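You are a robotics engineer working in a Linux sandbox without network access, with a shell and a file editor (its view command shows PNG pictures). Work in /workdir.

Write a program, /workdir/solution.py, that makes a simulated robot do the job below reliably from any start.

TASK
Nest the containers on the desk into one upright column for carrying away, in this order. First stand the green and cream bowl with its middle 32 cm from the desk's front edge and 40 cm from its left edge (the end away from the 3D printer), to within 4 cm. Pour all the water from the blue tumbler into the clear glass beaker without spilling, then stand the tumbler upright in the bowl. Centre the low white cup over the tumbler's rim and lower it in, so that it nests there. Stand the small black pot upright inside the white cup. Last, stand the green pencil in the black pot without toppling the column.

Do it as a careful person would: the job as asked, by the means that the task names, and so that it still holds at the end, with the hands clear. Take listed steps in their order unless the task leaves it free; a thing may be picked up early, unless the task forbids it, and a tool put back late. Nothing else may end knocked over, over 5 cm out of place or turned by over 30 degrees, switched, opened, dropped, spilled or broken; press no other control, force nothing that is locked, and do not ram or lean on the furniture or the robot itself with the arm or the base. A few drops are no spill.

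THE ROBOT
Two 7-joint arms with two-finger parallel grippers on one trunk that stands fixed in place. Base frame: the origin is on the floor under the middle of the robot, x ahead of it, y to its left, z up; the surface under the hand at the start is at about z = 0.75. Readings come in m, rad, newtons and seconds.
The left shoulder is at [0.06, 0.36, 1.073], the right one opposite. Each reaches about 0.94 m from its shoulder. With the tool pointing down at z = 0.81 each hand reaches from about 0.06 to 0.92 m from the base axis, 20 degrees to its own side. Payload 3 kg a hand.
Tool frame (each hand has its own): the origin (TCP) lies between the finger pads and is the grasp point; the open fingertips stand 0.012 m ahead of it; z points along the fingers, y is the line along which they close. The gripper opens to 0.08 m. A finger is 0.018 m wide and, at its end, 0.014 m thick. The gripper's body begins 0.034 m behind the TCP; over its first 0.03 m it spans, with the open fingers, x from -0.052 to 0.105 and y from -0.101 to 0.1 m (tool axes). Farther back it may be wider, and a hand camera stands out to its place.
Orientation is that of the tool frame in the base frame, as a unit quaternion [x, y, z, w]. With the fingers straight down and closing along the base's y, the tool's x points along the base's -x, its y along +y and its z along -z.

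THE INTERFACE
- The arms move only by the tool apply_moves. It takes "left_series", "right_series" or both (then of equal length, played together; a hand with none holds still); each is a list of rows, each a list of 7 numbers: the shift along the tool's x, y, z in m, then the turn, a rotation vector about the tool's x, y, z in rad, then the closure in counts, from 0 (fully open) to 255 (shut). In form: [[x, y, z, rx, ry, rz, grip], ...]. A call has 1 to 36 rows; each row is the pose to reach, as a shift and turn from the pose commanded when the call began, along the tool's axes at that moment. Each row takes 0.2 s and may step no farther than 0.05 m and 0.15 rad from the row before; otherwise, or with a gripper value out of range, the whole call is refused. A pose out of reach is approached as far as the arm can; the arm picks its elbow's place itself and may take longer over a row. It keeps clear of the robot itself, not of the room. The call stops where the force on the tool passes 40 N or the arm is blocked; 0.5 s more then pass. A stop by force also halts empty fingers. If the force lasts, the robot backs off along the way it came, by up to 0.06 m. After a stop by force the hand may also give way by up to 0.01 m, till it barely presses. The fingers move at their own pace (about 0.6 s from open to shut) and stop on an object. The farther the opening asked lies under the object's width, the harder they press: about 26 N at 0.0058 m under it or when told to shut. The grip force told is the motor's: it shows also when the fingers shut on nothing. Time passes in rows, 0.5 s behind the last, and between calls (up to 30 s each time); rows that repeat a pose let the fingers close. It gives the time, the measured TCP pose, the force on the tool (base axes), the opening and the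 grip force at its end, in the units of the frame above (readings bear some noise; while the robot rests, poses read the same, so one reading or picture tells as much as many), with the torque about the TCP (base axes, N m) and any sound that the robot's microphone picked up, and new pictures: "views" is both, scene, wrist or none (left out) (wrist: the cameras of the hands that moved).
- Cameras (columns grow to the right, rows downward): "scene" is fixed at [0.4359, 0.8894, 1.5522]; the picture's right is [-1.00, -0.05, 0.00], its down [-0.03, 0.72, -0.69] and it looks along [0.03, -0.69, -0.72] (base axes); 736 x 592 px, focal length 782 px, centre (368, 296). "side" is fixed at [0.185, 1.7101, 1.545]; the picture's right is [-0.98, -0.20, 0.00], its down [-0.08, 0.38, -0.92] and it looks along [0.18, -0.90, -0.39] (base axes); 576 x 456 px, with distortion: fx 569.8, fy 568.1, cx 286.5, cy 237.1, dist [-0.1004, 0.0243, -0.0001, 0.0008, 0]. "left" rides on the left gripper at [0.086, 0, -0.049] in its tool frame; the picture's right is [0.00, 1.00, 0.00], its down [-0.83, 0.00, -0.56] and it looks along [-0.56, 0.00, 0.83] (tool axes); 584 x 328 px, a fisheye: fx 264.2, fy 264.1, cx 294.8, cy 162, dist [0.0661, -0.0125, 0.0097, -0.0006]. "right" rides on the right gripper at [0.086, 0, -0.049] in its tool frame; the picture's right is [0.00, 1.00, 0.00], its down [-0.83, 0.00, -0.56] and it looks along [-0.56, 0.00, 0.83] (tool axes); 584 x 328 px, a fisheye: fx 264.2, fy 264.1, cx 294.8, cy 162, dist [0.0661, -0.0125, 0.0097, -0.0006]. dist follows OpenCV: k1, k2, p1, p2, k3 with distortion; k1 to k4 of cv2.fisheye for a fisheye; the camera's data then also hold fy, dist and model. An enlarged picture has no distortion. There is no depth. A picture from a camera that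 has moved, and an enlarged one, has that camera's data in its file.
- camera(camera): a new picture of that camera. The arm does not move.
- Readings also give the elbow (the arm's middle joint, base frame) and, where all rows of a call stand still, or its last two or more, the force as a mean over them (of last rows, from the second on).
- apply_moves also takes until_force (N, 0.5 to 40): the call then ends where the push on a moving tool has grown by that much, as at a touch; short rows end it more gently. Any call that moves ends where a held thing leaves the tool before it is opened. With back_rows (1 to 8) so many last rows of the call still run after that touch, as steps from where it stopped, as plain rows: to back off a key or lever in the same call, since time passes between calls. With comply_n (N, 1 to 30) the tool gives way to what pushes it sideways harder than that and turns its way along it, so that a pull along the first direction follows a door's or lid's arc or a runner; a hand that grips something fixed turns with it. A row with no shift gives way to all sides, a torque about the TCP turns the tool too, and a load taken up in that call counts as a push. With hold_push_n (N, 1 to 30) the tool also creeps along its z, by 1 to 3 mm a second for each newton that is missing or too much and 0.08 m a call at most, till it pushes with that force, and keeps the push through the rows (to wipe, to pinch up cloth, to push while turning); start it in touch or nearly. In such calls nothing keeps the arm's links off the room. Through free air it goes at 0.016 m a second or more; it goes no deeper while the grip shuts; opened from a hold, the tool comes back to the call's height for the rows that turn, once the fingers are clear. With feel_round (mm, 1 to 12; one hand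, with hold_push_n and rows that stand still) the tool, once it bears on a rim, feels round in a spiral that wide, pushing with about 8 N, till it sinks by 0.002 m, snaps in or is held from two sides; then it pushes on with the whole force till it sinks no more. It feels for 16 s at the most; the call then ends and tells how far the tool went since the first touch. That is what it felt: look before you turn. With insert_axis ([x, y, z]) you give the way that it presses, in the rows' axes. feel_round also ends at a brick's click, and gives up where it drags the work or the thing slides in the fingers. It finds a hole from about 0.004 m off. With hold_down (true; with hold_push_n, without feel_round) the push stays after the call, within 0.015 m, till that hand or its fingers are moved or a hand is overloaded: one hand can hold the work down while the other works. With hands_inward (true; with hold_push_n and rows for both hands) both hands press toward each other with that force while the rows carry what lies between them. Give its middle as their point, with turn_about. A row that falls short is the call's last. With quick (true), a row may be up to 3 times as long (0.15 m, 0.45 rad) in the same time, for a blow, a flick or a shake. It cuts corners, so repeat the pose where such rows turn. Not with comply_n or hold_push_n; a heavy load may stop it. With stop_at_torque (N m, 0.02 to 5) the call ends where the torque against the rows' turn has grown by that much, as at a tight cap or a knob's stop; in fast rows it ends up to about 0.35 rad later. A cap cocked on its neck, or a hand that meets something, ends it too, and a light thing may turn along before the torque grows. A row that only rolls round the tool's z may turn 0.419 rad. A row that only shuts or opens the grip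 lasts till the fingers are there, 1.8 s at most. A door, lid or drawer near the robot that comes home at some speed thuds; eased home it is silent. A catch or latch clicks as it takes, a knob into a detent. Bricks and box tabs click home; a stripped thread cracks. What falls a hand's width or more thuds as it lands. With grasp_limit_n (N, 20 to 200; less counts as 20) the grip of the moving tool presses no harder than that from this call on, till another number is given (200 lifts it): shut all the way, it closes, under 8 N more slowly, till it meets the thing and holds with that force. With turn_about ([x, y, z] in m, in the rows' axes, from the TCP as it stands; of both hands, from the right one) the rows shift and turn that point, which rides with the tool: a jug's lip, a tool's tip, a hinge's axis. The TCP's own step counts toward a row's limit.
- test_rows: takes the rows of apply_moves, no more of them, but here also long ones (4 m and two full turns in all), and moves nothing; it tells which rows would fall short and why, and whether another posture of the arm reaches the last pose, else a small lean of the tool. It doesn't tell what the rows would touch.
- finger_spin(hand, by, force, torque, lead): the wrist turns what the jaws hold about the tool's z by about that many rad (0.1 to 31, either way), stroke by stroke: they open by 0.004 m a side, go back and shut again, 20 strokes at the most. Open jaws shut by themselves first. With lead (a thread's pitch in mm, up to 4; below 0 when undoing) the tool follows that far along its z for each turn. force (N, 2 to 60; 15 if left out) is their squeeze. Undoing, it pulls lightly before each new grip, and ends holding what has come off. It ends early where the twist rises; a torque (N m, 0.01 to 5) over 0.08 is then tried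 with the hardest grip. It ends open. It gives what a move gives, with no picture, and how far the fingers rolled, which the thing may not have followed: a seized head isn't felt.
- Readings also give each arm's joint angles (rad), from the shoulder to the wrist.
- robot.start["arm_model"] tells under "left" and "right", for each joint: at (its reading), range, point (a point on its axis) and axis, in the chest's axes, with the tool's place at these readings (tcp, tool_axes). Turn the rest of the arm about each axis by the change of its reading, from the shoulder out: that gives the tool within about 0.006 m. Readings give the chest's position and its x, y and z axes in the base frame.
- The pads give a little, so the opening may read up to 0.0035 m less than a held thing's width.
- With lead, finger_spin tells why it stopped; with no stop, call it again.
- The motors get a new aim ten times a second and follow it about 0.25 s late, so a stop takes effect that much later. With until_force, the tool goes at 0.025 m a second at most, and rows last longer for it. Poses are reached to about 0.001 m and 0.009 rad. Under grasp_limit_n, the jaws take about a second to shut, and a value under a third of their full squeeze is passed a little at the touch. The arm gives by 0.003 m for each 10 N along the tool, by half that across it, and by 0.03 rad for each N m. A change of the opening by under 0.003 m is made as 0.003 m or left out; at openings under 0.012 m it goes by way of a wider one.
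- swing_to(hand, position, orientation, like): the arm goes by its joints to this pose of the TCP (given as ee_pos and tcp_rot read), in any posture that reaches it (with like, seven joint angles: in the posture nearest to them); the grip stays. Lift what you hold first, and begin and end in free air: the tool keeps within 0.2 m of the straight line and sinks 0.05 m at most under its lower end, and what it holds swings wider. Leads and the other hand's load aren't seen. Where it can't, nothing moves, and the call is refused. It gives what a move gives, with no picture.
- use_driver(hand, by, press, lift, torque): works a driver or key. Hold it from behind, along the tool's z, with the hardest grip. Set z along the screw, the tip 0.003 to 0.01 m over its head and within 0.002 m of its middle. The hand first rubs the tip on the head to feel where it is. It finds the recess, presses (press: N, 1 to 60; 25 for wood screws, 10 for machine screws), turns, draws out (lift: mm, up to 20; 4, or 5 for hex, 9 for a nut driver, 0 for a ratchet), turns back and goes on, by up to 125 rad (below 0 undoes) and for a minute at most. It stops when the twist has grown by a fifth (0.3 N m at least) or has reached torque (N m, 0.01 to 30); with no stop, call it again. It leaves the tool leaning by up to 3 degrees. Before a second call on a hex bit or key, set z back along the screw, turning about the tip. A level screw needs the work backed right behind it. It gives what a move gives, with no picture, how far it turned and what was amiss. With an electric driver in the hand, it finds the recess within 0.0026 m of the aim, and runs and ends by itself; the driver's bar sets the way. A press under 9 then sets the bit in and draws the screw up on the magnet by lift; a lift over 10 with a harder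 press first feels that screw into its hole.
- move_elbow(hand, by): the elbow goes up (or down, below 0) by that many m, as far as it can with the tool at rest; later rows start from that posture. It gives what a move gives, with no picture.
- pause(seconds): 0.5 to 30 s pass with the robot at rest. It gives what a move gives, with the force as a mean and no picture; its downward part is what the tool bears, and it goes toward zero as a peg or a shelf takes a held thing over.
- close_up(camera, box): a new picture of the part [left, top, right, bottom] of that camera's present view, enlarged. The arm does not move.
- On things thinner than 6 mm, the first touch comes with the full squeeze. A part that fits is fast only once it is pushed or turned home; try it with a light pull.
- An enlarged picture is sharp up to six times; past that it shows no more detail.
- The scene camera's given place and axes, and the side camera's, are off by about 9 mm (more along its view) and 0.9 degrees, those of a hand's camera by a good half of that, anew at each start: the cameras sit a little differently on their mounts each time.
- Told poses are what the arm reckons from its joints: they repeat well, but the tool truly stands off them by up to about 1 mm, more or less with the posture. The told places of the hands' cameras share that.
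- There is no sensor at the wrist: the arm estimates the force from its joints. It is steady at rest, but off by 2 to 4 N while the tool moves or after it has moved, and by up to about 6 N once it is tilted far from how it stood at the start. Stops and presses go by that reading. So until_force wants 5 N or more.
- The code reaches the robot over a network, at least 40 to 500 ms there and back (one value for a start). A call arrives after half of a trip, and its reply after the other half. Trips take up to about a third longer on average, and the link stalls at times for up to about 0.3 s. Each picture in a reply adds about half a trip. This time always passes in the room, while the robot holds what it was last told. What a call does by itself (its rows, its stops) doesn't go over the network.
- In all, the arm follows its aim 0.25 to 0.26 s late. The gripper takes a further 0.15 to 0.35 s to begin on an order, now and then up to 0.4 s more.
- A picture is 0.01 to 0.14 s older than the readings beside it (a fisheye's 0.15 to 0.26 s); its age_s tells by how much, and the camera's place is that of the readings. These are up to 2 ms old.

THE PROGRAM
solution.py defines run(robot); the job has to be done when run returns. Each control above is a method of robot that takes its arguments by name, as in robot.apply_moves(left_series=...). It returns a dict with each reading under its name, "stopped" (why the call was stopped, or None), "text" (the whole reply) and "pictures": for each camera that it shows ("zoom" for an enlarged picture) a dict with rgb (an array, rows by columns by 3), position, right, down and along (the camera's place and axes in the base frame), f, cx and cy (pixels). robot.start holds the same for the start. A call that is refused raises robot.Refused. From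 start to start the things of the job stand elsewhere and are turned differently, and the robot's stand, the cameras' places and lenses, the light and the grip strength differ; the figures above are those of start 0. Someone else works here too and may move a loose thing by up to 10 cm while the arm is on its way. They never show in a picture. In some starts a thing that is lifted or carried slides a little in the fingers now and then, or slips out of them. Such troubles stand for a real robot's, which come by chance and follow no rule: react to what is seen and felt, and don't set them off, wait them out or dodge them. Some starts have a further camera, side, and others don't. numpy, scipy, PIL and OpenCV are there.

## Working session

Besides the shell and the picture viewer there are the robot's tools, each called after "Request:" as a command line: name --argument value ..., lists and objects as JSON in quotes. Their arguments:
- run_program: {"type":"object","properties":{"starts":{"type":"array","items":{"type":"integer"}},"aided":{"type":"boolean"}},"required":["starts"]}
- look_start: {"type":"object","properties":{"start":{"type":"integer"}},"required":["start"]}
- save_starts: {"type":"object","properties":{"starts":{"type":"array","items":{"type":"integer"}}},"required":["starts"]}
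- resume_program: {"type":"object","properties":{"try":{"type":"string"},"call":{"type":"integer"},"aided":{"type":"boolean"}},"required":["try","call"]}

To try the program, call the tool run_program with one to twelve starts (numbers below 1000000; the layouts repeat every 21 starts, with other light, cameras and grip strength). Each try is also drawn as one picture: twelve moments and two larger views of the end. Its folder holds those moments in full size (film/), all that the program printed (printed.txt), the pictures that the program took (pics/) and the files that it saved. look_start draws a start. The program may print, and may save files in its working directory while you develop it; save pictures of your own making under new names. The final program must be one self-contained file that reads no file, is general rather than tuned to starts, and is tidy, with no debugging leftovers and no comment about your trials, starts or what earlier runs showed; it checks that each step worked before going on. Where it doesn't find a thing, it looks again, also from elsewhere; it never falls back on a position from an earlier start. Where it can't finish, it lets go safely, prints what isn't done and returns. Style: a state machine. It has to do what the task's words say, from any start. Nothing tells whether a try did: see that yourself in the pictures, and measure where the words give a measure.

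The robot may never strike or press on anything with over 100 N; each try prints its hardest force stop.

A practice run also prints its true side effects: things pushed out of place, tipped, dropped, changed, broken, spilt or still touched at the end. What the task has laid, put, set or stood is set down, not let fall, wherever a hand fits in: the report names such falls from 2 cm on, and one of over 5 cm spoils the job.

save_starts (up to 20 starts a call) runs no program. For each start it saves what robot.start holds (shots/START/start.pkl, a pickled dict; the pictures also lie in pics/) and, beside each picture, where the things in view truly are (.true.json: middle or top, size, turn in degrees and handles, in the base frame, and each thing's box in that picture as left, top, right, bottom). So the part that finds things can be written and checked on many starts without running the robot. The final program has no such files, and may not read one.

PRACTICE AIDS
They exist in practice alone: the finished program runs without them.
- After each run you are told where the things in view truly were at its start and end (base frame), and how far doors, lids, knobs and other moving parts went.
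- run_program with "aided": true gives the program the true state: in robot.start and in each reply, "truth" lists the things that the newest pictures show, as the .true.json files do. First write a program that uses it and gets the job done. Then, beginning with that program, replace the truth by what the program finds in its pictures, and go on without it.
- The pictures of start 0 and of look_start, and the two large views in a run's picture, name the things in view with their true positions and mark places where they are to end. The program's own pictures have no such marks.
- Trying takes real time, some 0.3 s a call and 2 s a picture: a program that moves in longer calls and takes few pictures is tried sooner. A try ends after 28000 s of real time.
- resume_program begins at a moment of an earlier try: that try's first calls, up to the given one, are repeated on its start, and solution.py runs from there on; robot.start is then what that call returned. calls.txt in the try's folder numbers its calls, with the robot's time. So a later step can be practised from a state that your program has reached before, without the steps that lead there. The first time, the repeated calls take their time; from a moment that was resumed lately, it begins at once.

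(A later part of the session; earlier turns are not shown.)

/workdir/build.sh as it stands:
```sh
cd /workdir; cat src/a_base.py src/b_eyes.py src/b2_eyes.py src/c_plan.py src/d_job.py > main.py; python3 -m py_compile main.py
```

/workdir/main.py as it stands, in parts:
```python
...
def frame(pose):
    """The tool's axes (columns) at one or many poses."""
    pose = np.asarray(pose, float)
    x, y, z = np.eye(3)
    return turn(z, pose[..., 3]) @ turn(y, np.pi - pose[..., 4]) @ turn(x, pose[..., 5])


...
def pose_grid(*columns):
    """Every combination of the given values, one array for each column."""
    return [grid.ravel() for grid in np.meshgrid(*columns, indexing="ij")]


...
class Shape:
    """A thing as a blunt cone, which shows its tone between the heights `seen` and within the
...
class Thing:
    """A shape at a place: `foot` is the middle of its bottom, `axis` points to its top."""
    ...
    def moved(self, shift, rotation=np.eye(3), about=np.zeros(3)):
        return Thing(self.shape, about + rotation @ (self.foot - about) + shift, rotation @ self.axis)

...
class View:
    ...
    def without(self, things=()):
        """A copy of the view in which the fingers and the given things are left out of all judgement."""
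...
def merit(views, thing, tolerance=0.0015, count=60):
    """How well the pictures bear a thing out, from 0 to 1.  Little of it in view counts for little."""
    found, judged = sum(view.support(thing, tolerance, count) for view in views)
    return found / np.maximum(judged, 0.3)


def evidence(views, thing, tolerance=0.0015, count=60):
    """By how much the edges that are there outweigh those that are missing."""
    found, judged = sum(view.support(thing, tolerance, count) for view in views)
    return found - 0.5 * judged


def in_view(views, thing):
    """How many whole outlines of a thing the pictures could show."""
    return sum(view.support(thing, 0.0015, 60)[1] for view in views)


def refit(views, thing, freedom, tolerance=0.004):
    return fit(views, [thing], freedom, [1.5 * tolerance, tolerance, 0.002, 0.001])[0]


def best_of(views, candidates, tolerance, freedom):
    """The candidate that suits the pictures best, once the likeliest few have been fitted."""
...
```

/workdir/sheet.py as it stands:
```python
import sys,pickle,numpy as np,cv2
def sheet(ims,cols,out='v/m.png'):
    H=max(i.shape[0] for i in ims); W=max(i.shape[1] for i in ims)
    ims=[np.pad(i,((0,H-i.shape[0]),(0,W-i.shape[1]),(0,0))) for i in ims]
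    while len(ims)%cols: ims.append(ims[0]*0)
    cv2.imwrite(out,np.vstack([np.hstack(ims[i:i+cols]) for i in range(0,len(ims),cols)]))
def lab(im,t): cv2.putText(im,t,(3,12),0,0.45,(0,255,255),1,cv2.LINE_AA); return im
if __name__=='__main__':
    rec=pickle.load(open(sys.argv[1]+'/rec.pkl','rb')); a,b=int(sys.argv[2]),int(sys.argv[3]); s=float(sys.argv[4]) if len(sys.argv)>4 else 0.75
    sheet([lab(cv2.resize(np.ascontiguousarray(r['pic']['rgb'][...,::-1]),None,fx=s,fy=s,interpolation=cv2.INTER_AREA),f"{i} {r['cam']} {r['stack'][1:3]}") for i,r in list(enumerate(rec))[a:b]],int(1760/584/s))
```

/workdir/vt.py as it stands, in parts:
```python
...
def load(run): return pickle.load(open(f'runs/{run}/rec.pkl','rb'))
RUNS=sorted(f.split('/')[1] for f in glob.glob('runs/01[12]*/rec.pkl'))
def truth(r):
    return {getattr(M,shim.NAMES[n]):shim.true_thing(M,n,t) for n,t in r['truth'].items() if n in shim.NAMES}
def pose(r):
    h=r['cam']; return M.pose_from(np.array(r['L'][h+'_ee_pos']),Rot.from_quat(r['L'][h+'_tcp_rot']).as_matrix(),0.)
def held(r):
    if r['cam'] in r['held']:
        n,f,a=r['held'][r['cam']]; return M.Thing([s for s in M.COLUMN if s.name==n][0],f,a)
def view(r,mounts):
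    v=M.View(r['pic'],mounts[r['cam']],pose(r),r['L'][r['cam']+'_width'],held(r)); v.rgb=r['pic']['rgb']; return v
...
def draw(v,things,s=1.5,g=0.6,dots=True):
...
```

View /workdir/v/m.png

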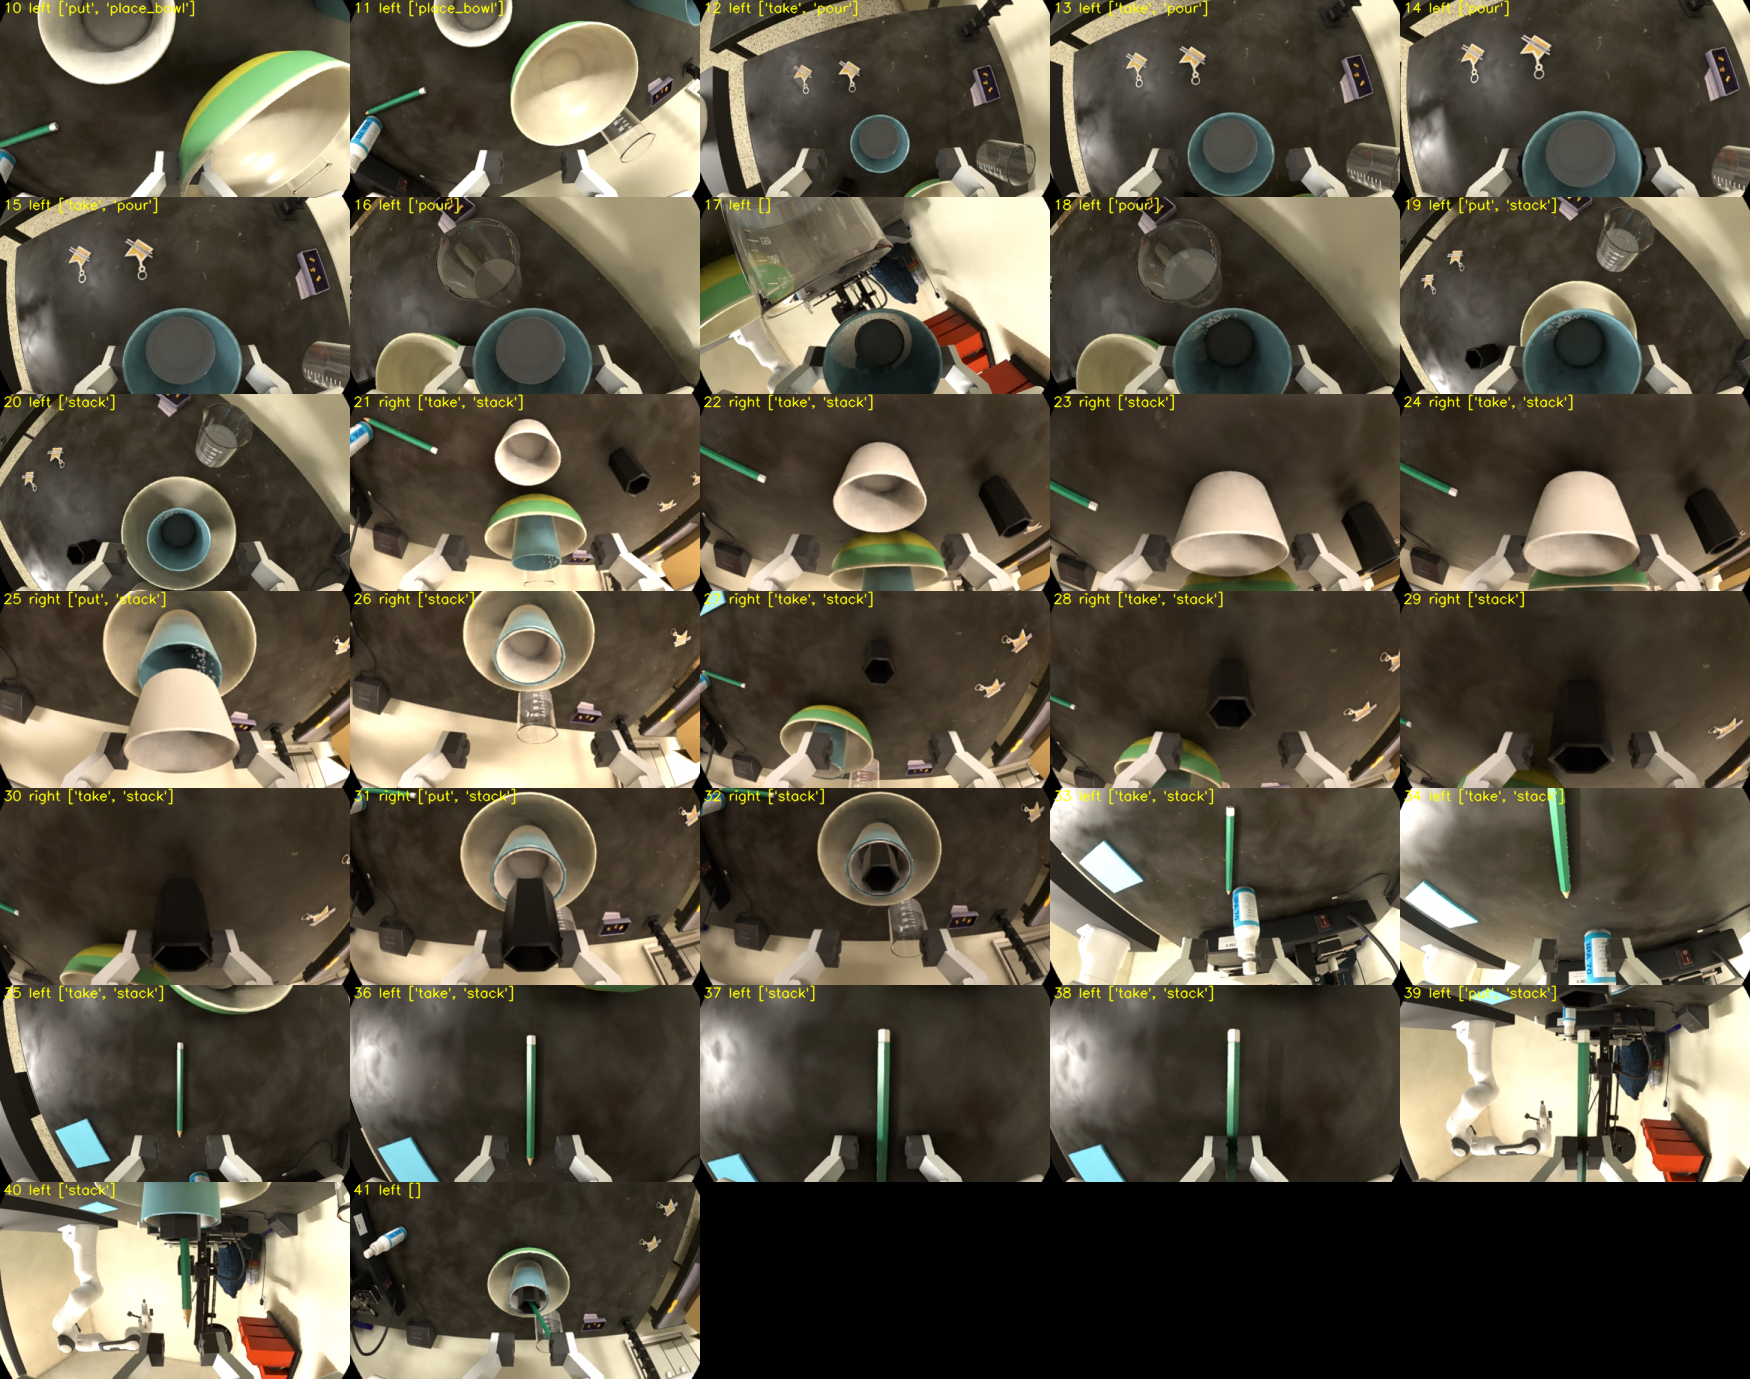

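```bash
cd /workdir && sh build.sh && cat > t14.py <<'E'
from vt import *
ref=pickle.load(open('ref.pkl','rb')); ims=[]
for run in RUNS:
    rec=load(run); o=[]
    for r in rec[6:]:
        if not r['held'] or 'check_grip' not in r['stack']: continue
        v=view(r,ref[run]); b=v.held[0]
        if b.shape is not M.TUMBLER: continue
        w=[v.without()]
        ev=[M.evidence(w,b.moved(d*M.UP)) for d in (0,.003,.006,.016)]
        o.append(f"{r['stack'][1]} iv{M.in_view(w,b):.2f} m{M.merit(w,b):.2f} "+','.join(f'{e:.2f}' for e in ev))
        if r['stack'][1]=='take': ims.append(lab(draw(w[0],[b,b.moved(.016*M.UP)],1.0),run))
    print(run,np.degrees(v.pose[4]).round(),' | '.join(o))
sheet(ims,3)
E
python3 t14.py
```

```text
011_start0 55.0 take iv0.59 m1.00 0.29,0.28,0.28,0.26 | pour iv0.59 m1.00 0.29,0.28,0.28,0.26 | pour iv0.59 m0.99 0.29,0.27,0.27,0.18 | put iv0.59 m0.85 0.21,0.21,0.21,0.21
011_start1 55.0 take iv0.59 m1.00 0.29,0.28,0.28,0.27 | pour iv0.59 m1.00 0.29,0.28,0.28,0.27 | pour iv0.59 m1.00 0.29,0.28,0.28,0.27 | put iv0.59 m0.98 0.28,0.28,0.27,0.26
011_start2 55.0 take iv0.59 m1.00 0.29,0.28,0.28,0.26 | pour iv0.59 m1.00 0.29,0.28,0.28,0.27 | pour iv0.55 m1.00 0.28,0.28,0.27,0.14 | put iv0.59 m0.80 0.17,0.16,0.18,0.19
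011_start4 55.0 take iv0.35 m1.00 0.18,0.18,0.18,-0.18 | pour iv0.35 m1.00 0.18,0.18,0.14,-0.17 | pour iv0.35 m1.00 0.18,0.18,0.11,-0.17 | put iv0.41 m1.00 0.21,0.19,0.14,-0.19
012_start10 -75.0 take iv0.32 m1.00 0.16,0.16,0.16,-0.04 | pour iv0.32 m1.00 0.16,0.16,0.16,0.07 | pour iv0.35 m1.00 0.18,0.18,0.16,-0.07 | put iv0.35 m1.00 0.18,0.18,0.14,-0.03
012_start11 -75.0 take iv0.57 m1.00 0.28,0.28,0.28,0.26 | pour iv0.57 m1.00 0.28,0.28,0.28,0.26 | pour iv0.57 m1.00 0.28,0.28,0.28,0.25 | put iv0.57 m0.88 0.22,0.23,0.23,0.23
012_start3 -75.0 take iv0.55 m1.00 0.28,0.28,0.28,0.25 | pour iv0.55 m1.00 0.28,0.28,0.27,0.26 | pour iv0.55 m1.00 0.28,0.28,0.28,0.25 | put iv0.55 m0.84 0.19,0.19,0.20,0.19
012_start5 65.0 take iv0.32 m1.00 0.16,0.16,0.15,0.08 | pour iv0.35 m1.00 0.18,0.15,0.15,0.09 | pour iv0.32 m1.00 0.16,0.15,0.15,0.12 | put iv0.32 m1.00 0.16,0.15,0.15,0.12
012_start6 55.0 take iv0.64 m1.00 0.32,0.30,0.27,0.28 | pour iv0.64 m1.00 0.32,0.30,0.27,0.27 | pour iv0.64 m1.00 0.32,0.30,0.27,0.28 | put iv0.64 m0.99 0.31,0.28,0.27,0.28
012_start7 55.0 take iv0.38 m1.00 0.19,0.18,0.15,0.03 | pour iv0.32 m1.00 0.16,0.16,0.16,0.08 | pour iv0.35 m1.00 0.18,0.16,0.16,-0.05 | put iv0.32 m1.00 0.16,0.16,0.16,-0.02
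012_start8 65.0 take iv0.35 m1.00 0.18,0.16,0.15,0.06 | pour iv0.35 m1.00 0.18,0.16,0.16,0.00 | pour iv0.35 m1.00 0.18,0.16,0.15,0.06 | put iv0.32 m1.00 0.16,0.16,0.15,0.08
012_start9 55.0 take iv0.59 m1.00 0.29,0.28,0.28,0.27 | pour iv0.59 m1.00 0.29,0.28,0.28,0.27 | pour iv0.59 m1.00 0.29,0.28,0.28,0.27 | put iv0.59 m0.84 0.20,0.19,0.19,0.21
```

View /workdir/v/m.png

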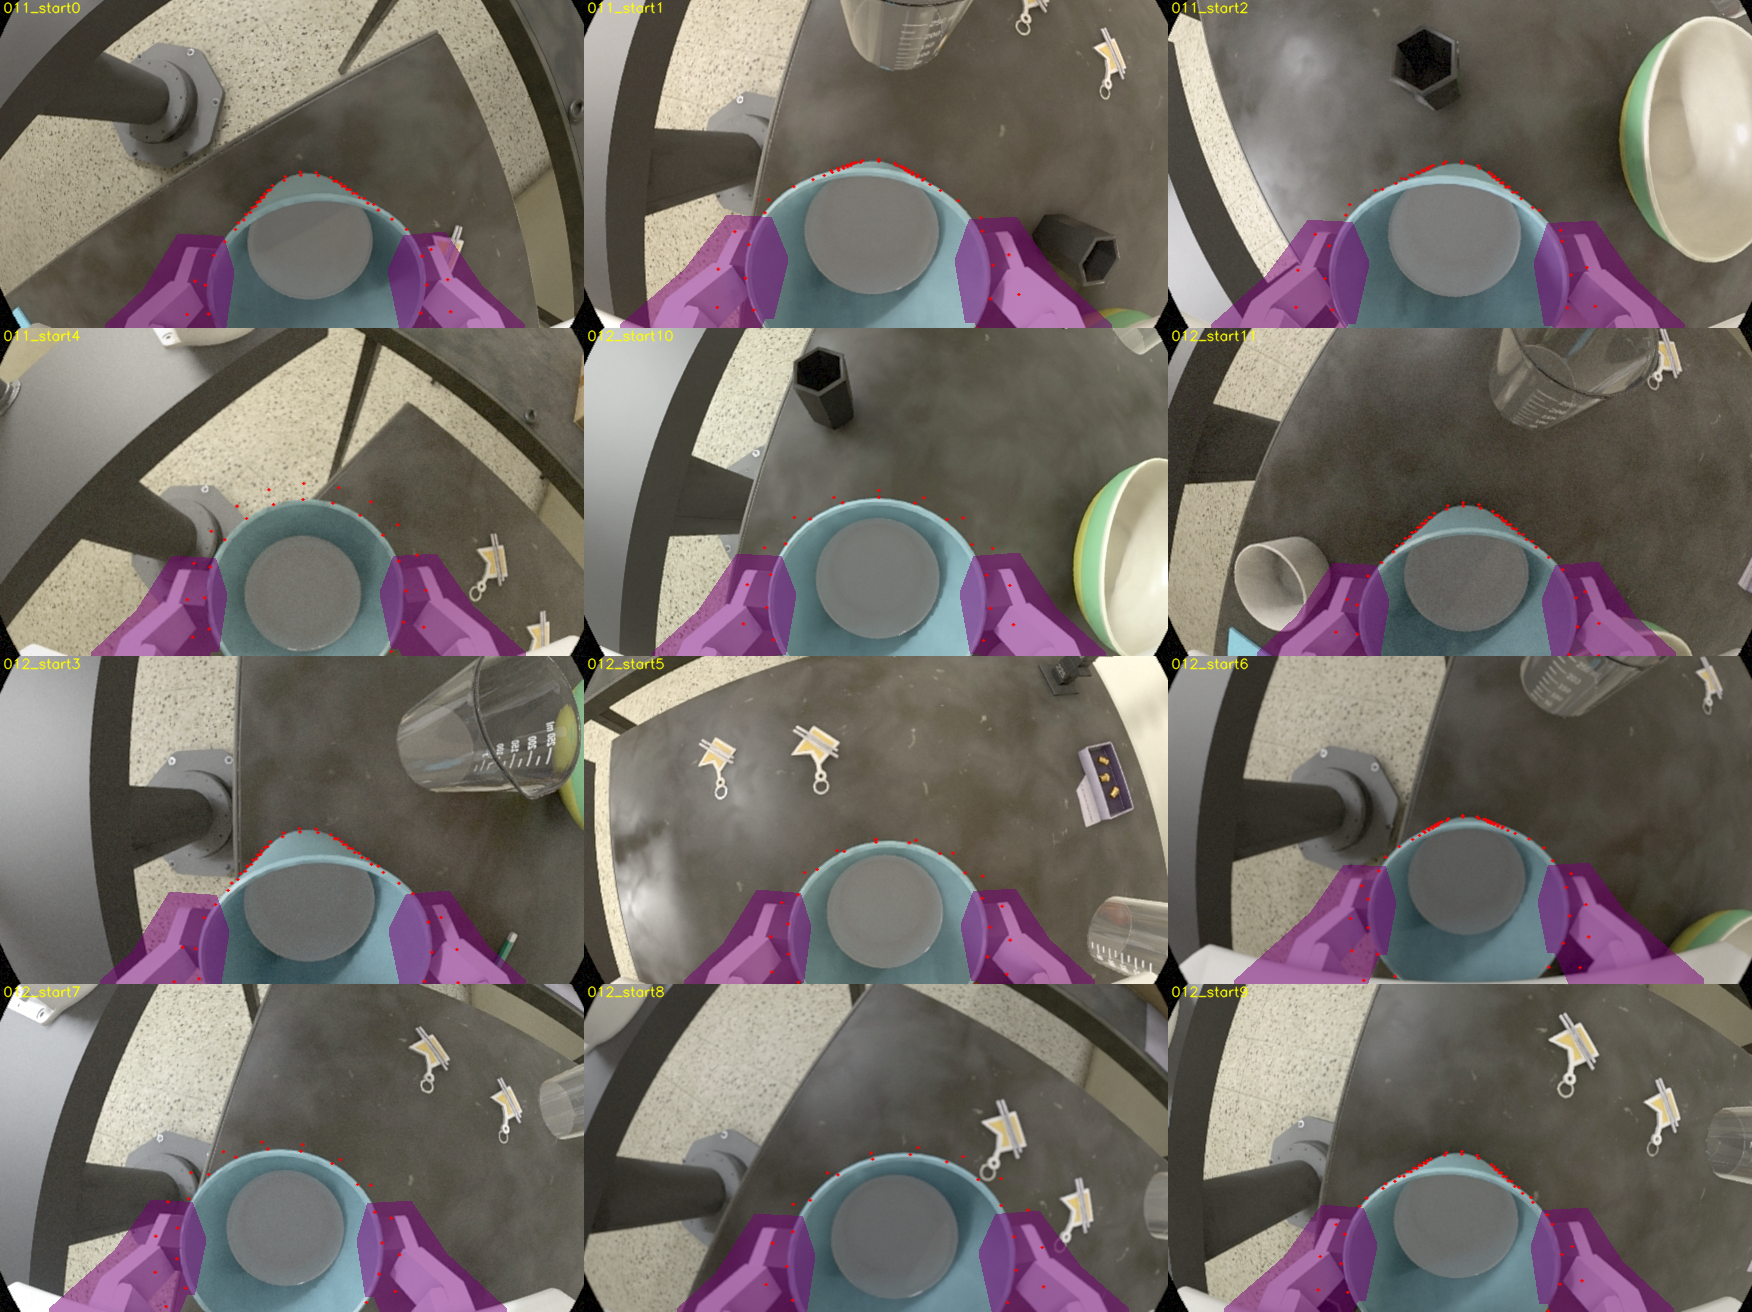

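```bash
cd /workdir && cat > t15.py <<'E'
from vt import *
import collections,sys
ref=pickle.load(open('ref.pkl','rb'))
V=[]
for run in RUNS:
    rec=load(run)
    for r in rec[6:]:
        if r['held'] and 'check_grip' in r['stack'] and held(r).shape is M.TUMBLER: V.append((run,r['stack'][1],view(r,ref[run])))
def est(v,b,shape):
    axes=M.frame(v.pose); views=[v.without()]
    fr=np.zeros((6,6)); fr[:3,:3]=np.diag([0.003,0.001,0.003])@axes.T
    b=M.replace(b,shape=shape)
    shifts=np.column_stack(M.pose_grid(M.SLIDES,0,M.SLIDES))@axes.T
    c=M.Thing(shape,b.foot+shifts,b.axis+0*shifts)
    near=M.refit(views,b,fr); far=M.best_of(views,c,0.002,fr)
    return near,far,M.evidence(views,near,0.0007,200),M.evidence(views,far,0.0007,200)
for rad in (0.033,0.034):
  for tone in (M.BLACK,(-4,-4,-4),(2,-6,-6)):
    sh=M.Shape('m',.095,rad,rad,tone,(.0945,.095)); E=[]
    for run,k,v in V:
        b=v.held[0]; o=[]
        for d in (0,.008,.016):
            n,f,en,ef=est(v,b.moved(d*M.UP),sh); x=f if ef>en+.02 else n
            o+=[(x.foot-b.foot)[2]*1000]
        E.append(o+[en])
    E=np.array(E); print(rad,tone,'med',np.median(E,0).round(2),'p90abs',np.quantile(abs(E-np.median(E[:,0])),.9,0).round(1),'max',abs(E).max(0).round(1))
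E
python3 t15.py; grep -h "heldErr" runs/01[12]*/log.txt | grep -o "heldErr=[^]]*]" | sort | uniq -c | sort -rn | awk '{print}' | tr '\n' ' ' | cut -c1-2500
```

```text
0.033 (-2.2, -2.2, -2.2) med [ 0.58  6.5  -1.62  0.08] p90abs [ 1.2  6.9 14.7  0.6] max [11.8 12.9 16.   0.1]
0.033 (-4, -4, -4) med [ 0.6   6.35 14.54  0.09] p90abs [ 1.2  7.  16.1  0.6] max [13.9 16.3 26.8  0.1]
0.033 (2, -6, -6) med [0.65 6.54 1.28 0.08] p90abs [ 1.2  6.7 17.6  0.6] max [14.   8.8 37.3  0.1]
0.034 (-2.2, -2.2, -2.2) med [-0.19  6.62 -3.18  0.07] p90abs [ 1.5  8.1 15.7  0.3] max [13.  14.6 17.1  0.1]
0.034 (-4, -4, -4) med [-0.37  6.68 14.96  0.08] p90abs [ 1.4  8.  16.9  0.5] max [15.9 26.8 42.9  0.1]
0.034 (2, -6, -6) med [-0.13  6.68 14.76  0.08] p90abs [ 1.5  7.6 15.8  0.2] max [16.9 12.4 21.8  0.1]
     22 heldErr=[-0.0, 0.0, 0.0]      18 heldErr=[0.0, -0.0, -0.0]      18 heldErr=[-0.0, -0.0, -0.0]      15 heldErr=[0.0, 0.0, 0.0]      14 heldErr=[0.0, -0.0, 0.0]      13 heldErr=[-0.0, 0.0, -0.0]      13 heldErr=[-0.0, -0.0, 0.0]      11 heldErr=[0.0, -0.0, -1.0]      10 heldErr=[1.0, 0.0, -0.0]      10 heldErr=[-1.0, 0.0, 0.0]       9 heldErr=[0.0, 0.0, -0.0]       9 heldErr=[-0.0, 1.0, -0.0]       9 heldErr=[-0.0, -1.0, -0.0]       8 heldErr=[-0.0, -0.0, -1.0]       7 heldErr=[1.0, 0.0, -1.0]       7 heldErr=[-1.0, -0.0, 0.0]       7 heldErr=[-0.0, -1.0, 0.0]       6 heldErr=[1.0, -0.0, -0.0]       6 heldErr=[0.0, 1.0, 0.0]       6 heldErr=[0.0, 0.0, -1.0]       6 heldErr=[0.0, -1.0, 1.0]       6 heldErr=[-1.0, -0.0, -1.0]       6 heldErr=[-0.0, 1.0, 0.0]       6 heldErr=[-0.0, -0.0, 1.0]       5 heldErr=[0.0, 0.0, 1.0]       5 heldErr=[0.0, -1.0, 0.0]       5 heldErr=[0.0, -0.0, 1.0]       5 heldErr=[-1.0, 0.0, -0.0]       5 heldErr=[-0.0, 1.0, 1.0]       5 heldErr=[-0.0, 0.0, 1.0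]       5 heldErr=[-0.0, 0.0, -1.0]       4 heldErr=[1.0, -0.0, 0.0]       4 heldErr=[-1.0, 0.0, 1.0]       4 heldErr=[-1.0, -0.0, -0.0]       4 heldErr=[-0.0, -1.0, 1.0]       3 heldErr=[1.0, 0.0, 0.0]       3 heldErr=[1.0, -2.0, 1.0]       3 heldErr=[1.0, -1.0, 0.0]       3 heldErr=[1.0, -0.0, 1.0]       3 heldErr=[1.0, -0.0, -1.0]       3 heldErr=[0.0, 1.0, 1.0]       3 heldErr=[0.0, 1.0, -1.0]       3 heldErr=[0.0, -1.0, -0.0]       3 heldErr=[-1.0, 1.0, 0.0]       3 heldErr=[-1.0, -1.0, -1.0]       3 heldErr=[-0.0, 1.0, -1.0]       3 heldErr=[-0.0, -1.0, -1.0]       2 heldErr=[1.0, 1.0, 0.0]       2 heldErr=[0.0, 1.0, -0.0]       2 heldErr=[0.0, 0.0, 8.0]       2 heldErr=[0.0, -1.0, -1.0]       2 heldErr=[-3.0, 1.0, -0.0]       2 heldErr=[-3.0, 0.0, -1.0]       2 heldErr=[-2.0, 1.0, 1.0]       2 heldErr=[-1.0, 1.0, -0.0]       2 heldErr=[-1.0, 0.0, -1.0]       2 heldErr=[-0.0, -1.0, 2.0]       1 heldErr=[9.0, 2.0, -9.0]       1 heldErr=[9.0, 2.0, -10.0]       1 heldErr=[8.0, 6.0, -9.0]       1 heldErr=[7.0, 2.0, 0.0]       1 heldErr=[6.0, 0.0, 14.0]       1 heldErr=[5.0, 0.0, -1.0]       1 heldErr=[5.0, -0.0, -1.0]       1 heldErr=[4.0, 5.0, -5.0]       1 heldErr=[3.0, -1.0, 15.0]       1 heldErr=[2.0, 2.0, -0.0]       1 heldErr=[2.0, 0.0, 1.0]       1 heldErr=[2.0, 0.0, -0.0]       1 heldErr=[2.0, -2.0, 8.0]       1 heldErr=[2.0, -0.0, 14.0]       1 heldErr=[2.0, -0.0, -0.0]       1 heldErr=[1.0, 5.0, -1.0]       1 heldErr=[1.0, 14.0, -3.0]       1 heldErr=[1.0, 13.0
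```

```bash
cd /workdir && ls runs/00[5-9]* runs/010* | head -80; for f in runs/012_start{3,5,6}/log.txt; do awk '/POUR/,/NEST_CUP/' $f | grep -v '\*\*' | sed 's/ q=\[[^]]*\]//' | cut -c1-170 | tail -n 14; done
```

```text
runs/005_start0:
calls.txt
film
film.png
pics
printed.txt
solution.py

runs/006_start0:
calls.txt
film
film.png
pics
printed.txt
solution.py

runs/006_start21:
calls.txt
film
film.png
pics
printed.txt
solution.py

runs/006_start42:
calls.txt
film
film.png
pics
printed.txt
solution.py

runs/007_start0:
calls.txt
film
film.png
log.txt
pics
printed.txt
solution.py

runs/008_start0:
calls.txt
film
film.png
log.txt
pics
printed.txt
solution.py

runs/008_start21:
calls.txt
film
film.png
log.txt
pics
printed.txt
solution.py

runs/009_start21:
calls.txt
film
film.png
log.txt
pics
printed.txt
solution.py

runs/010_start0:
calls.txt
film
film.png
log.txt
pics
printed.txt
rec.pkl
solution.py
    #67 t=123.5 pour l n=29 p=[0.431, 0.066, 0.903] w=0.0699 ypr=[-94.0, 5.0, 19.0] heldErr=[0.0, 0.0, -1.0] tilt=77
    #68 t=129.8 pour l n=29 p=[0.44, 0.08, 0.906] w=0.0697 ypr=[-86.0, 39.0, 39.0] heldErr=[1.0, 0.0, -1.0] tilt=103
    #69 t=133.4 pour l n=0 p=[0.44, 0.08, 0.906] w=0.0697 ypr=[-65.0, 58.0, 67.0] heldErr=[1.0, 0.0, -1.0] tilt=103
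    #71 t=138.4 pour l n=22 p=[0.427, 0.058, 0.899] w=0.0697 ypr=[-65.0, 58.0, 67.0] heldErr=[1.0, 0.0, -0.0] tilt=59
    #72 t=143.4 pour l n=22 p=[0.402, 0.016, 0.853] w=0.0697 ypr=[-92.0, 23.0, 28.0] heldErr=[0.0, -0.0, -0.0] tilt=0
 143.4 s  STAND_TUMBLER
    #74 t=148.3 travel<put<stack l n=18 p=[0.62, 0.098, 0.916] w=0.0697 ypr=[-90.0, -30.0, -0.0] heldErr=[1.0, -0.0, 1.0] tilt=0
    #76 t=149.7 put<stack l n=4 p=[0.62, 0.096, 0.904] w=0.0697 ypr=[-90.0, -30.0, 0.0] heldErr=[-0.0, 0.0, -1.0] tilt=1
    #77 t=153.5 put<stack l n=12 p=[0.62, 0.096, 0.835] w=0.0697 ypr=[-90.0, -30.0, 1.0] heldErr=[-0.0, -0.0, -1.0] tilt=0
      !! stopped in row 12 (left hand): the force on the tool changed by as much as was asked; the commanded pose now lies on the row's line, as far along as the tool got
    #78 t=154.9 set_opening<release<put l n=3 p=[0.62, 0.096, 0.835] w=0.0798 ypr=[-90.0, -30.0, -0.0] heldErr=[-0.0, -0.0, -1.0] tilt=0
    #79 t=156.7 release<put<stack l n=6 p=[0.62, 0.096, 0.865] w=0.0798 ypr=[-90.0, -30.0, -0.0]
    #80 t=158.5 release<put<stack l n=6 p=[0.62, 0.096, 0.919] w=0.0798 ypr=[-90.0, -30.0, 0.0]
 158.5 s  NEST_CUP
    #49 t=103.7 pour l n=27 p=[0.774, 0.074, 0.903] w=0.0709 ypr=[-127.0, -11.0, -17.0] heldErr=[0.0, -1.0, 1.0] tilt=72
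    #50 t=109.7 pour l n=27 p=[0.78, 0.093, 0.906] w=0.0703 ypr=[-129.0, 24.0, -32.0] heldErr=[0.0, -1.0, 1.0] tilt=103
    #51 t=113.2 pour l n=0 p=[0.78, 0.093, 0.906] w=0.0703 ypr=[-141.0, 51.0, -51.0] heldErr=[0.0, -0.0, 1.0] tilt=103
    #53 t=118.0 pour l n=21 p=[0.772, 0.065, 0.9] w=0.0703 ypr=[-141.0, 51.0, -51.0] heldErr=[0.0, -0.0, 2.0] tilt=55
    #54 t=122.8 pour l n=21 p=[0.76, 0.018, 0.857] w=0.0703 ypr=[-127.0, 8.0, -25.0] heldErr=[1.0, -0.0, 1.0] tilt=0
 122.8 s  STAND_TUMBLER
    #56 t=126.1 travel<put<stack l n=12 p=[0.634, 0.048, 0.92] w=0.0703 ypr=[-135.0, -42.0, -0.0] heldErr=[-0.0, 1.0, 0.0] tilt=0
    #58 t=127.5 put<stack l n=4 p=[0.632, 0.049, 0.909] w=0.0703 ypr=[-135.0, -42.0, 0.0] heldErr=[0.0, -1.0, -0.0] tilt=0
    #59 t=131.4 put<stack l n=12 p=[0.633, 0.048, 0.839] w=0.0703 ypr=[-135.0, -42.0, -1.0] heldErr=[0.0, -0.0, 0.0] tilt=0
      !! stopped in row 12 (left hand): the force on the tool changed by as much as was asked; the commanded pose now lies on the row's line, as far along as the tool got
    #60 t=132.8 set_opening<release<put l n=3 p=[0.633, 0.048, 0.839] w=0.0799 ypr=[-136.0, -42.0, -0.0] heldErr=[-0.0, -1.0, -0.0] tilt=0
    #61 t=134.6 release<put<stack l n=6 p=[0.634, 0.048, 0.869] w=0.0799 ypr=[-136.0, -42.0, -0.0]
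    #62 t=136.3 release<put<stack l n=6 p=[0.633, 0.047, 0.925] w=0.0799 ypr=[-136.0, -42.0, 0.0]
 136.3 s  NEST_CUP
    #49 t=103.7 pour l n=29 p=[0.48, 0.238, 0.904] w=0.0696 ypr=[-79.0, 5.0, 18.0] heldErr=[0.0, 0.0, -0.0] tilt=78
    #50 t=110.1 pour l n=29 p=[0.485, 0.253, 0.907] w=0.0693 ypr=[-71.0, 39.0, 39.0] heldErr=[0.0, -0.0, 0.0] tilt=104
    #51 t=113.7 pour l n=0 p=[0.485, 0.253, 0.907] w=0.0693 ypr=[-51.0, 58.0, 66.0] heldErr=[0.0, -0.0, 0.0] tilt=104
    #53 t=118.9 pour l n=22 p=[0.477, 0.229, 0.9] w=0.0693 ypr=[-51.0, 58.0, 66.0] heldErr=[0.0, -0.0, -0.0] tilt=60
    #54 t=123.9 pour l n=22 p=[0.465, 0.181, 0.854] w=0.0693 ypr=[-77.0, 24.0, 28.0] heldErr=[-0.0, -0.0, -0.0] tilt=0
 123.9 s  STAND_TUMBLER
    #56 t=128.8 travel<put<stack l n=18 p=[0.72, 0.048, 0.917] w=0.0693 ypr=[-75.0, -30.0, -0.0] heldErr=[-0.0, -0.0, 0.0] tilt=0
    #58 t=130.3 put<stack l n=4 p=[0.721, 0.05, 0.906] w=0.0693 ypr=[-120.0, -30.0, 0.0] heldErr=[-0.0, 1.0, 1.0] tilt=0
    #59 t=134.4 put<stack l n=12 p=[0.721, 0.048, 0.836] w=0.0693 ypr=[-120.0, -30.0, -0.0] heldErr=[1.0, 0.0, -0.0] tilt=0
      !! stopped in row 12 (left hand): the force on the tool changed by as much as was asked; the commanded pose now lies on the row's line, as far along as the tool got
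    #60 t=136.0 set_opening<release<put l n=3 p=[0.721, 0.048, 0.836] w=0.0801 ypr=[-120.0, -30.0, -0.0] heldErr=[1.0, 0.0, -0.0] tilt=0
    #61 t=137.8 release<put<stack l n=6 p=[0.721, 0.048, 0.865] w=0.0801 ypr=[-120.0, -30.0, -0.0]
    #62 t=139.6 release<put<stack l n=6 p=[0.722, 0.047, 0.921] w=0.0801 ypr=[-120.0, -30.0, -0.0]
 139.6 s  NEST_CUP
```

```bash
cd /workdir && cat runs/005_start0/printed.txt | cut -c1-220 | tail -n 32; echo; cat runs/006_start0/printed.txt | cut -c1-220 | tail -n 14
```

```text
right_joint angles: [0.429, 0.759, 0.236, 1.772, -0.419, 0.44, -1.133]
right_elbow: [0.3032, -0.2279, 1.247]
right joints allow a turn about the tool's z of: [4.014, -2.793]
chest position: [0.0, -0.0001, 1.0732]
chest axes: [[1.0, 0.0, 0.0], [0.0, 1.0, 0.0], [0.0, 0.0, 1.0]]
stopped in row 4 (right hand): the force on the tool changed by as much as was asked; the commanded pose now lies on the row's line, as far along as the tool got
[bowl done] t=24.0 p=[0.4504, -0.1985, 1.0997] w=0.0397 gf=0.1 F=[1.1, -0.1, -0.8] T=[-0.06, 0.32, 0.03] q=[0.159, -0.41, 0.213, 2.41, 0.091, 1.14, -0.731] [('bowl', [0.675, 0.095, 0.783], 0, 171.0, [0.75, 0.816], {})] [
[[ 0.2489  0.9578 -0.1437]
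 [ 0.8295 -0.2873 -0.4789]
 [-0.5     0.     -0.866 ]]
[at] t=31.5 p=[0.4213, 0.3359, 0.8306] w=0.08 gf=0.0 F=[-0.5, 0.6, 1.2] T=[-0.04, -0.09, 0.32] q=[1.716, -0.375, -1.899, 2.714, 0.22, 0.555, -2.229] [('water tumbler', [0.421, 0.335, 0.798], 0, 41.0, [0.75, 0.845], {})] 
[shut] t=33.9 p=[0.4213, 0.3357, 0.8307] w=0.0702 gf=26.3 F=[-1.1, 0.4, 1.0] T=[-0.04, -0.08, 0.29] q=[1.717, -0.368, -1.895, 2.716, 0.22, 0.55, -2.222] [('water tumbler', [0.421, 0.335, 0.798], 0, 42.0, [0.75, 0.845], {
[lift] t=36.2 p=[0.4216, 0.3365, 0.8708] w=0.0706 gf=25.5 F=[0.0, 0.5, -0.4] T=[-0.09, -0.17, 0.16] q=[1.368, -0.284, -1.524, 2.716, 0.304, 0.686, -2.241] [('water tumbler', [0.421, 0.335, 0.82], 0, 44.0, [0.772, 0.868],
STOP stopped in row 12 (left hand): the held thing left the tool; the commanded pose is now the measured one
[by beaker] t=39.9 p=[0.6274, 0.4182, 0.8713] w=0.017 gf=0.1 F=[-0.6, 1.4, 0.3] T=[-0.06, -0.04, 0.13] q=[2.121, -0.7, -2.272, 1.95, -0.072, 0.97, -2.03] [('water tumbler', [0.583, 0.4, 0.801], 7, 49.0, [0.748, 0.854], {
Traceback (most recent call last):
  File "solution.py", line 37, in run
    b.play(h,[pose(D(t)) for t in np.arange(th+2.5,t2+.1,2.5)]); th=t2
    ~~~~~~^^^^^^^^^^^^^^^^^^^^^^^^^^^^^^^^^^^^^^^^^^^^^^^^^^^^^
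  File "/workdir/dev.py", line 25, in play
    r=s.up(s.r.apply_moves(**{h+'_series':s.rows(h,poses[i:i+36],s.grip[h])},**k))
           ~~~~~~~~~~~~~~~^^^^^^^^^^^^^^^^^^^^^^^^^^^^^^^^^^^^^^^^^^^^^^^^^^^^^^^
Refused: row 1 steps farther than a row can; nothing moved

up2 11.7 [-0.0013 -0.0005 -0.0328] 1 0.0702 25.5 [-0.9, 0.1, -1.5]
up3 12.7 [-0.0003 -0.0006 -0.0333] 0 0.0702 26.7 [-0.5, -0.1, -2.2]
up4 13.6 [-0.001  -0.0009 -0.0334] 0 0.0702 26.1 [-0.1, -0.4, -1.1]
up5 14.6 [-0.0016 -0.0007 -0.0338] 1 0.0702 26.5 [0.3, -0.2, -1.0]
up6 15.5 [-0.0004 -0.0004 -0.0331] 0 0.0702 25.9 [0.6, -0.8, -1.3]
up7 16.4 [-0.0008 -0.0006 -0.0333] 0 0.0702 25.7 [-0.1, 0.6, -1.7]
up8 17.4 [-0.0008 -0.0006 -0.0332] 0 0.0702 25.7 [0.3, 0.6, -2.8]
pause 21.1 [-0.0008 -0.0006 -0.0331] 0 0.0702 25.9 [0.4, 0.6, -2.7]
pause 24.9 [-0.0008 -0.0006 -0.0331] 0 0.0702 26.4 [0.5, 0.6, -2.7]
pause 28.6 [-0.0008 -0.0006 -0.0331] 0 0.0702 25.6 [0.5, 0.7, -2.8]
side 30.6 [-0.0009 -0.0009 -0.0331] 0 0.0702 26.2 [-1.5, 0.1, -1.8]
side 32.5 [-0.0011 -0.0003 -0.0335] 0 0.0702 25.8 [0.7, -0.4, -1.6]
side 34.5 [-0.0004 -0.0012 -0.0335] 0 0.0702 26.4 [0.0, -0.8, -2.2]
side 36.4 [-0.0005 -0.0003 -0.0334] 0 0.0702 25.7 [0.7, 0.5, -0.8]
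```

```bash
cd /workdir && cat > t16.py <<'E'
from vt import *
ref=pickle.load(open('ref.pkl','rb')); ims=[]
GREY=(8,-4,-4)
def level(v,t,rad=.0315):
    sh=M.Shape('water',.001,rad,rad,GREY,(0,.001)); h=np.arange(-.03,.075,.0015)
    vs=[v.without()]
    c=M.Thing(sh,t.foot+h[:,None]*t.axis,t.axis+0*h[:,None])
    f=M.best_of(vs,c,0.002,np.diag([.002,.002,.003,0,0,0]))
    return f,(f.foot-t.foot)@t.axis,M.merit(vs,f)
for run in RUNS:
    rec=load(run); o=[]; k=0
    for r in rec[6:]:
        if not(('pour' in r['stack'] and r['stack'][0]!='pour') or (r['held'] and held(r).shape is M.TUMBLER and r['stack'][0]!='pour')): continue
        v=view(r,ref[run]); t=v.held[0] if v.held else truth(r)[M.TUMBLER]
        f,l,m=level(v,t); o.append(f"{r['stack'][0][:2]}{l*1000:.1f}({m:.2f})")
        if r['stack'][:2]==['check_grip','pour']:
            k+=1
            if k==2: ims.append(lab(draw(v,[f],1.0),run))
    print(run,' '.join(o))
sheet(ims,3)
E
python3 t16.py
```

```text
011_start0 ap35.6(0.99) ap40.1(0.83) ch41.4(0.72) ch41.3(0.72) ch-21.0(0.40) ch-19.7(0.47)
011_start1 ap36.4(1.00) ap40.1(1.00) ch42.1(0.86) ch41.9(0.87) ch-20.7(0.49) ch-19.2(0.63)
011_start2 ap35.2(1.00) ap40.3(0.97) ch41.6(0.79) ch43.5(0.80) ch-17.8(0.53) ch-16.5(0.49)
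011_start4 ap34.5(1.00) ap35.1(1.00) ch37.9(1.00) ch42.9(1.00) ch-22.4(0.88) ch-28.3(0.89)
012_start10 ap33.5(1.00) ap37.8(1.00) ta40.0(1.00) ch39.9(1.00) ch38.9(1.00) ch-20.8(0.71) ch-18.5(0.81)
012_start11 ap35.5(1.00) ap40.1(0.83) ta42.3(0.72) ch40.8(0.74) ch42.8(0.74) ch-6.7(0.41) ch72.6(0.14)
012_start3 ap40.8(1.00) ap40.1(0.79) ta42.8(0.69) ch41.9(0.69) ch42.5(0.70) ch73.4(0.08) ch-3.5(0.32)
012_start5 ap33.1(1.00) ap37.5(1.00) ta39.9(1.00) ch39.9(1.00) ch41.1(1.00) ch-25.1(0.77) ch-28.3(0.76)
012_start6 ap38.7(1.00) ap39.9(1.00) ta39.7(0.98) ch40.2(0.98) ch41.3(0.94) ch-3.8(0.41) ch-20.5(0.51)
012_start7 ap33.3(1.00) ap37.5(1.00) ta40.0(1.00) ch40.7(1.00) ch40.5(1.00) ch-19.9(0.85) ch-21.6(0.97)
012_start8 ap33.6(1.00) ap39.1(1.00) ta41.3(1.00) ch41.3(1.00) ch42.8(1.00) ch-18.7(0.54) ch-27.3(0.81)
012_start9 ap39.9(1.00) ap38.9(0.94) ta41.4(0.76) ch40.9(0.77) ch40.8(0.78) ch75.0(0.40) ch74.6(0.40)
```

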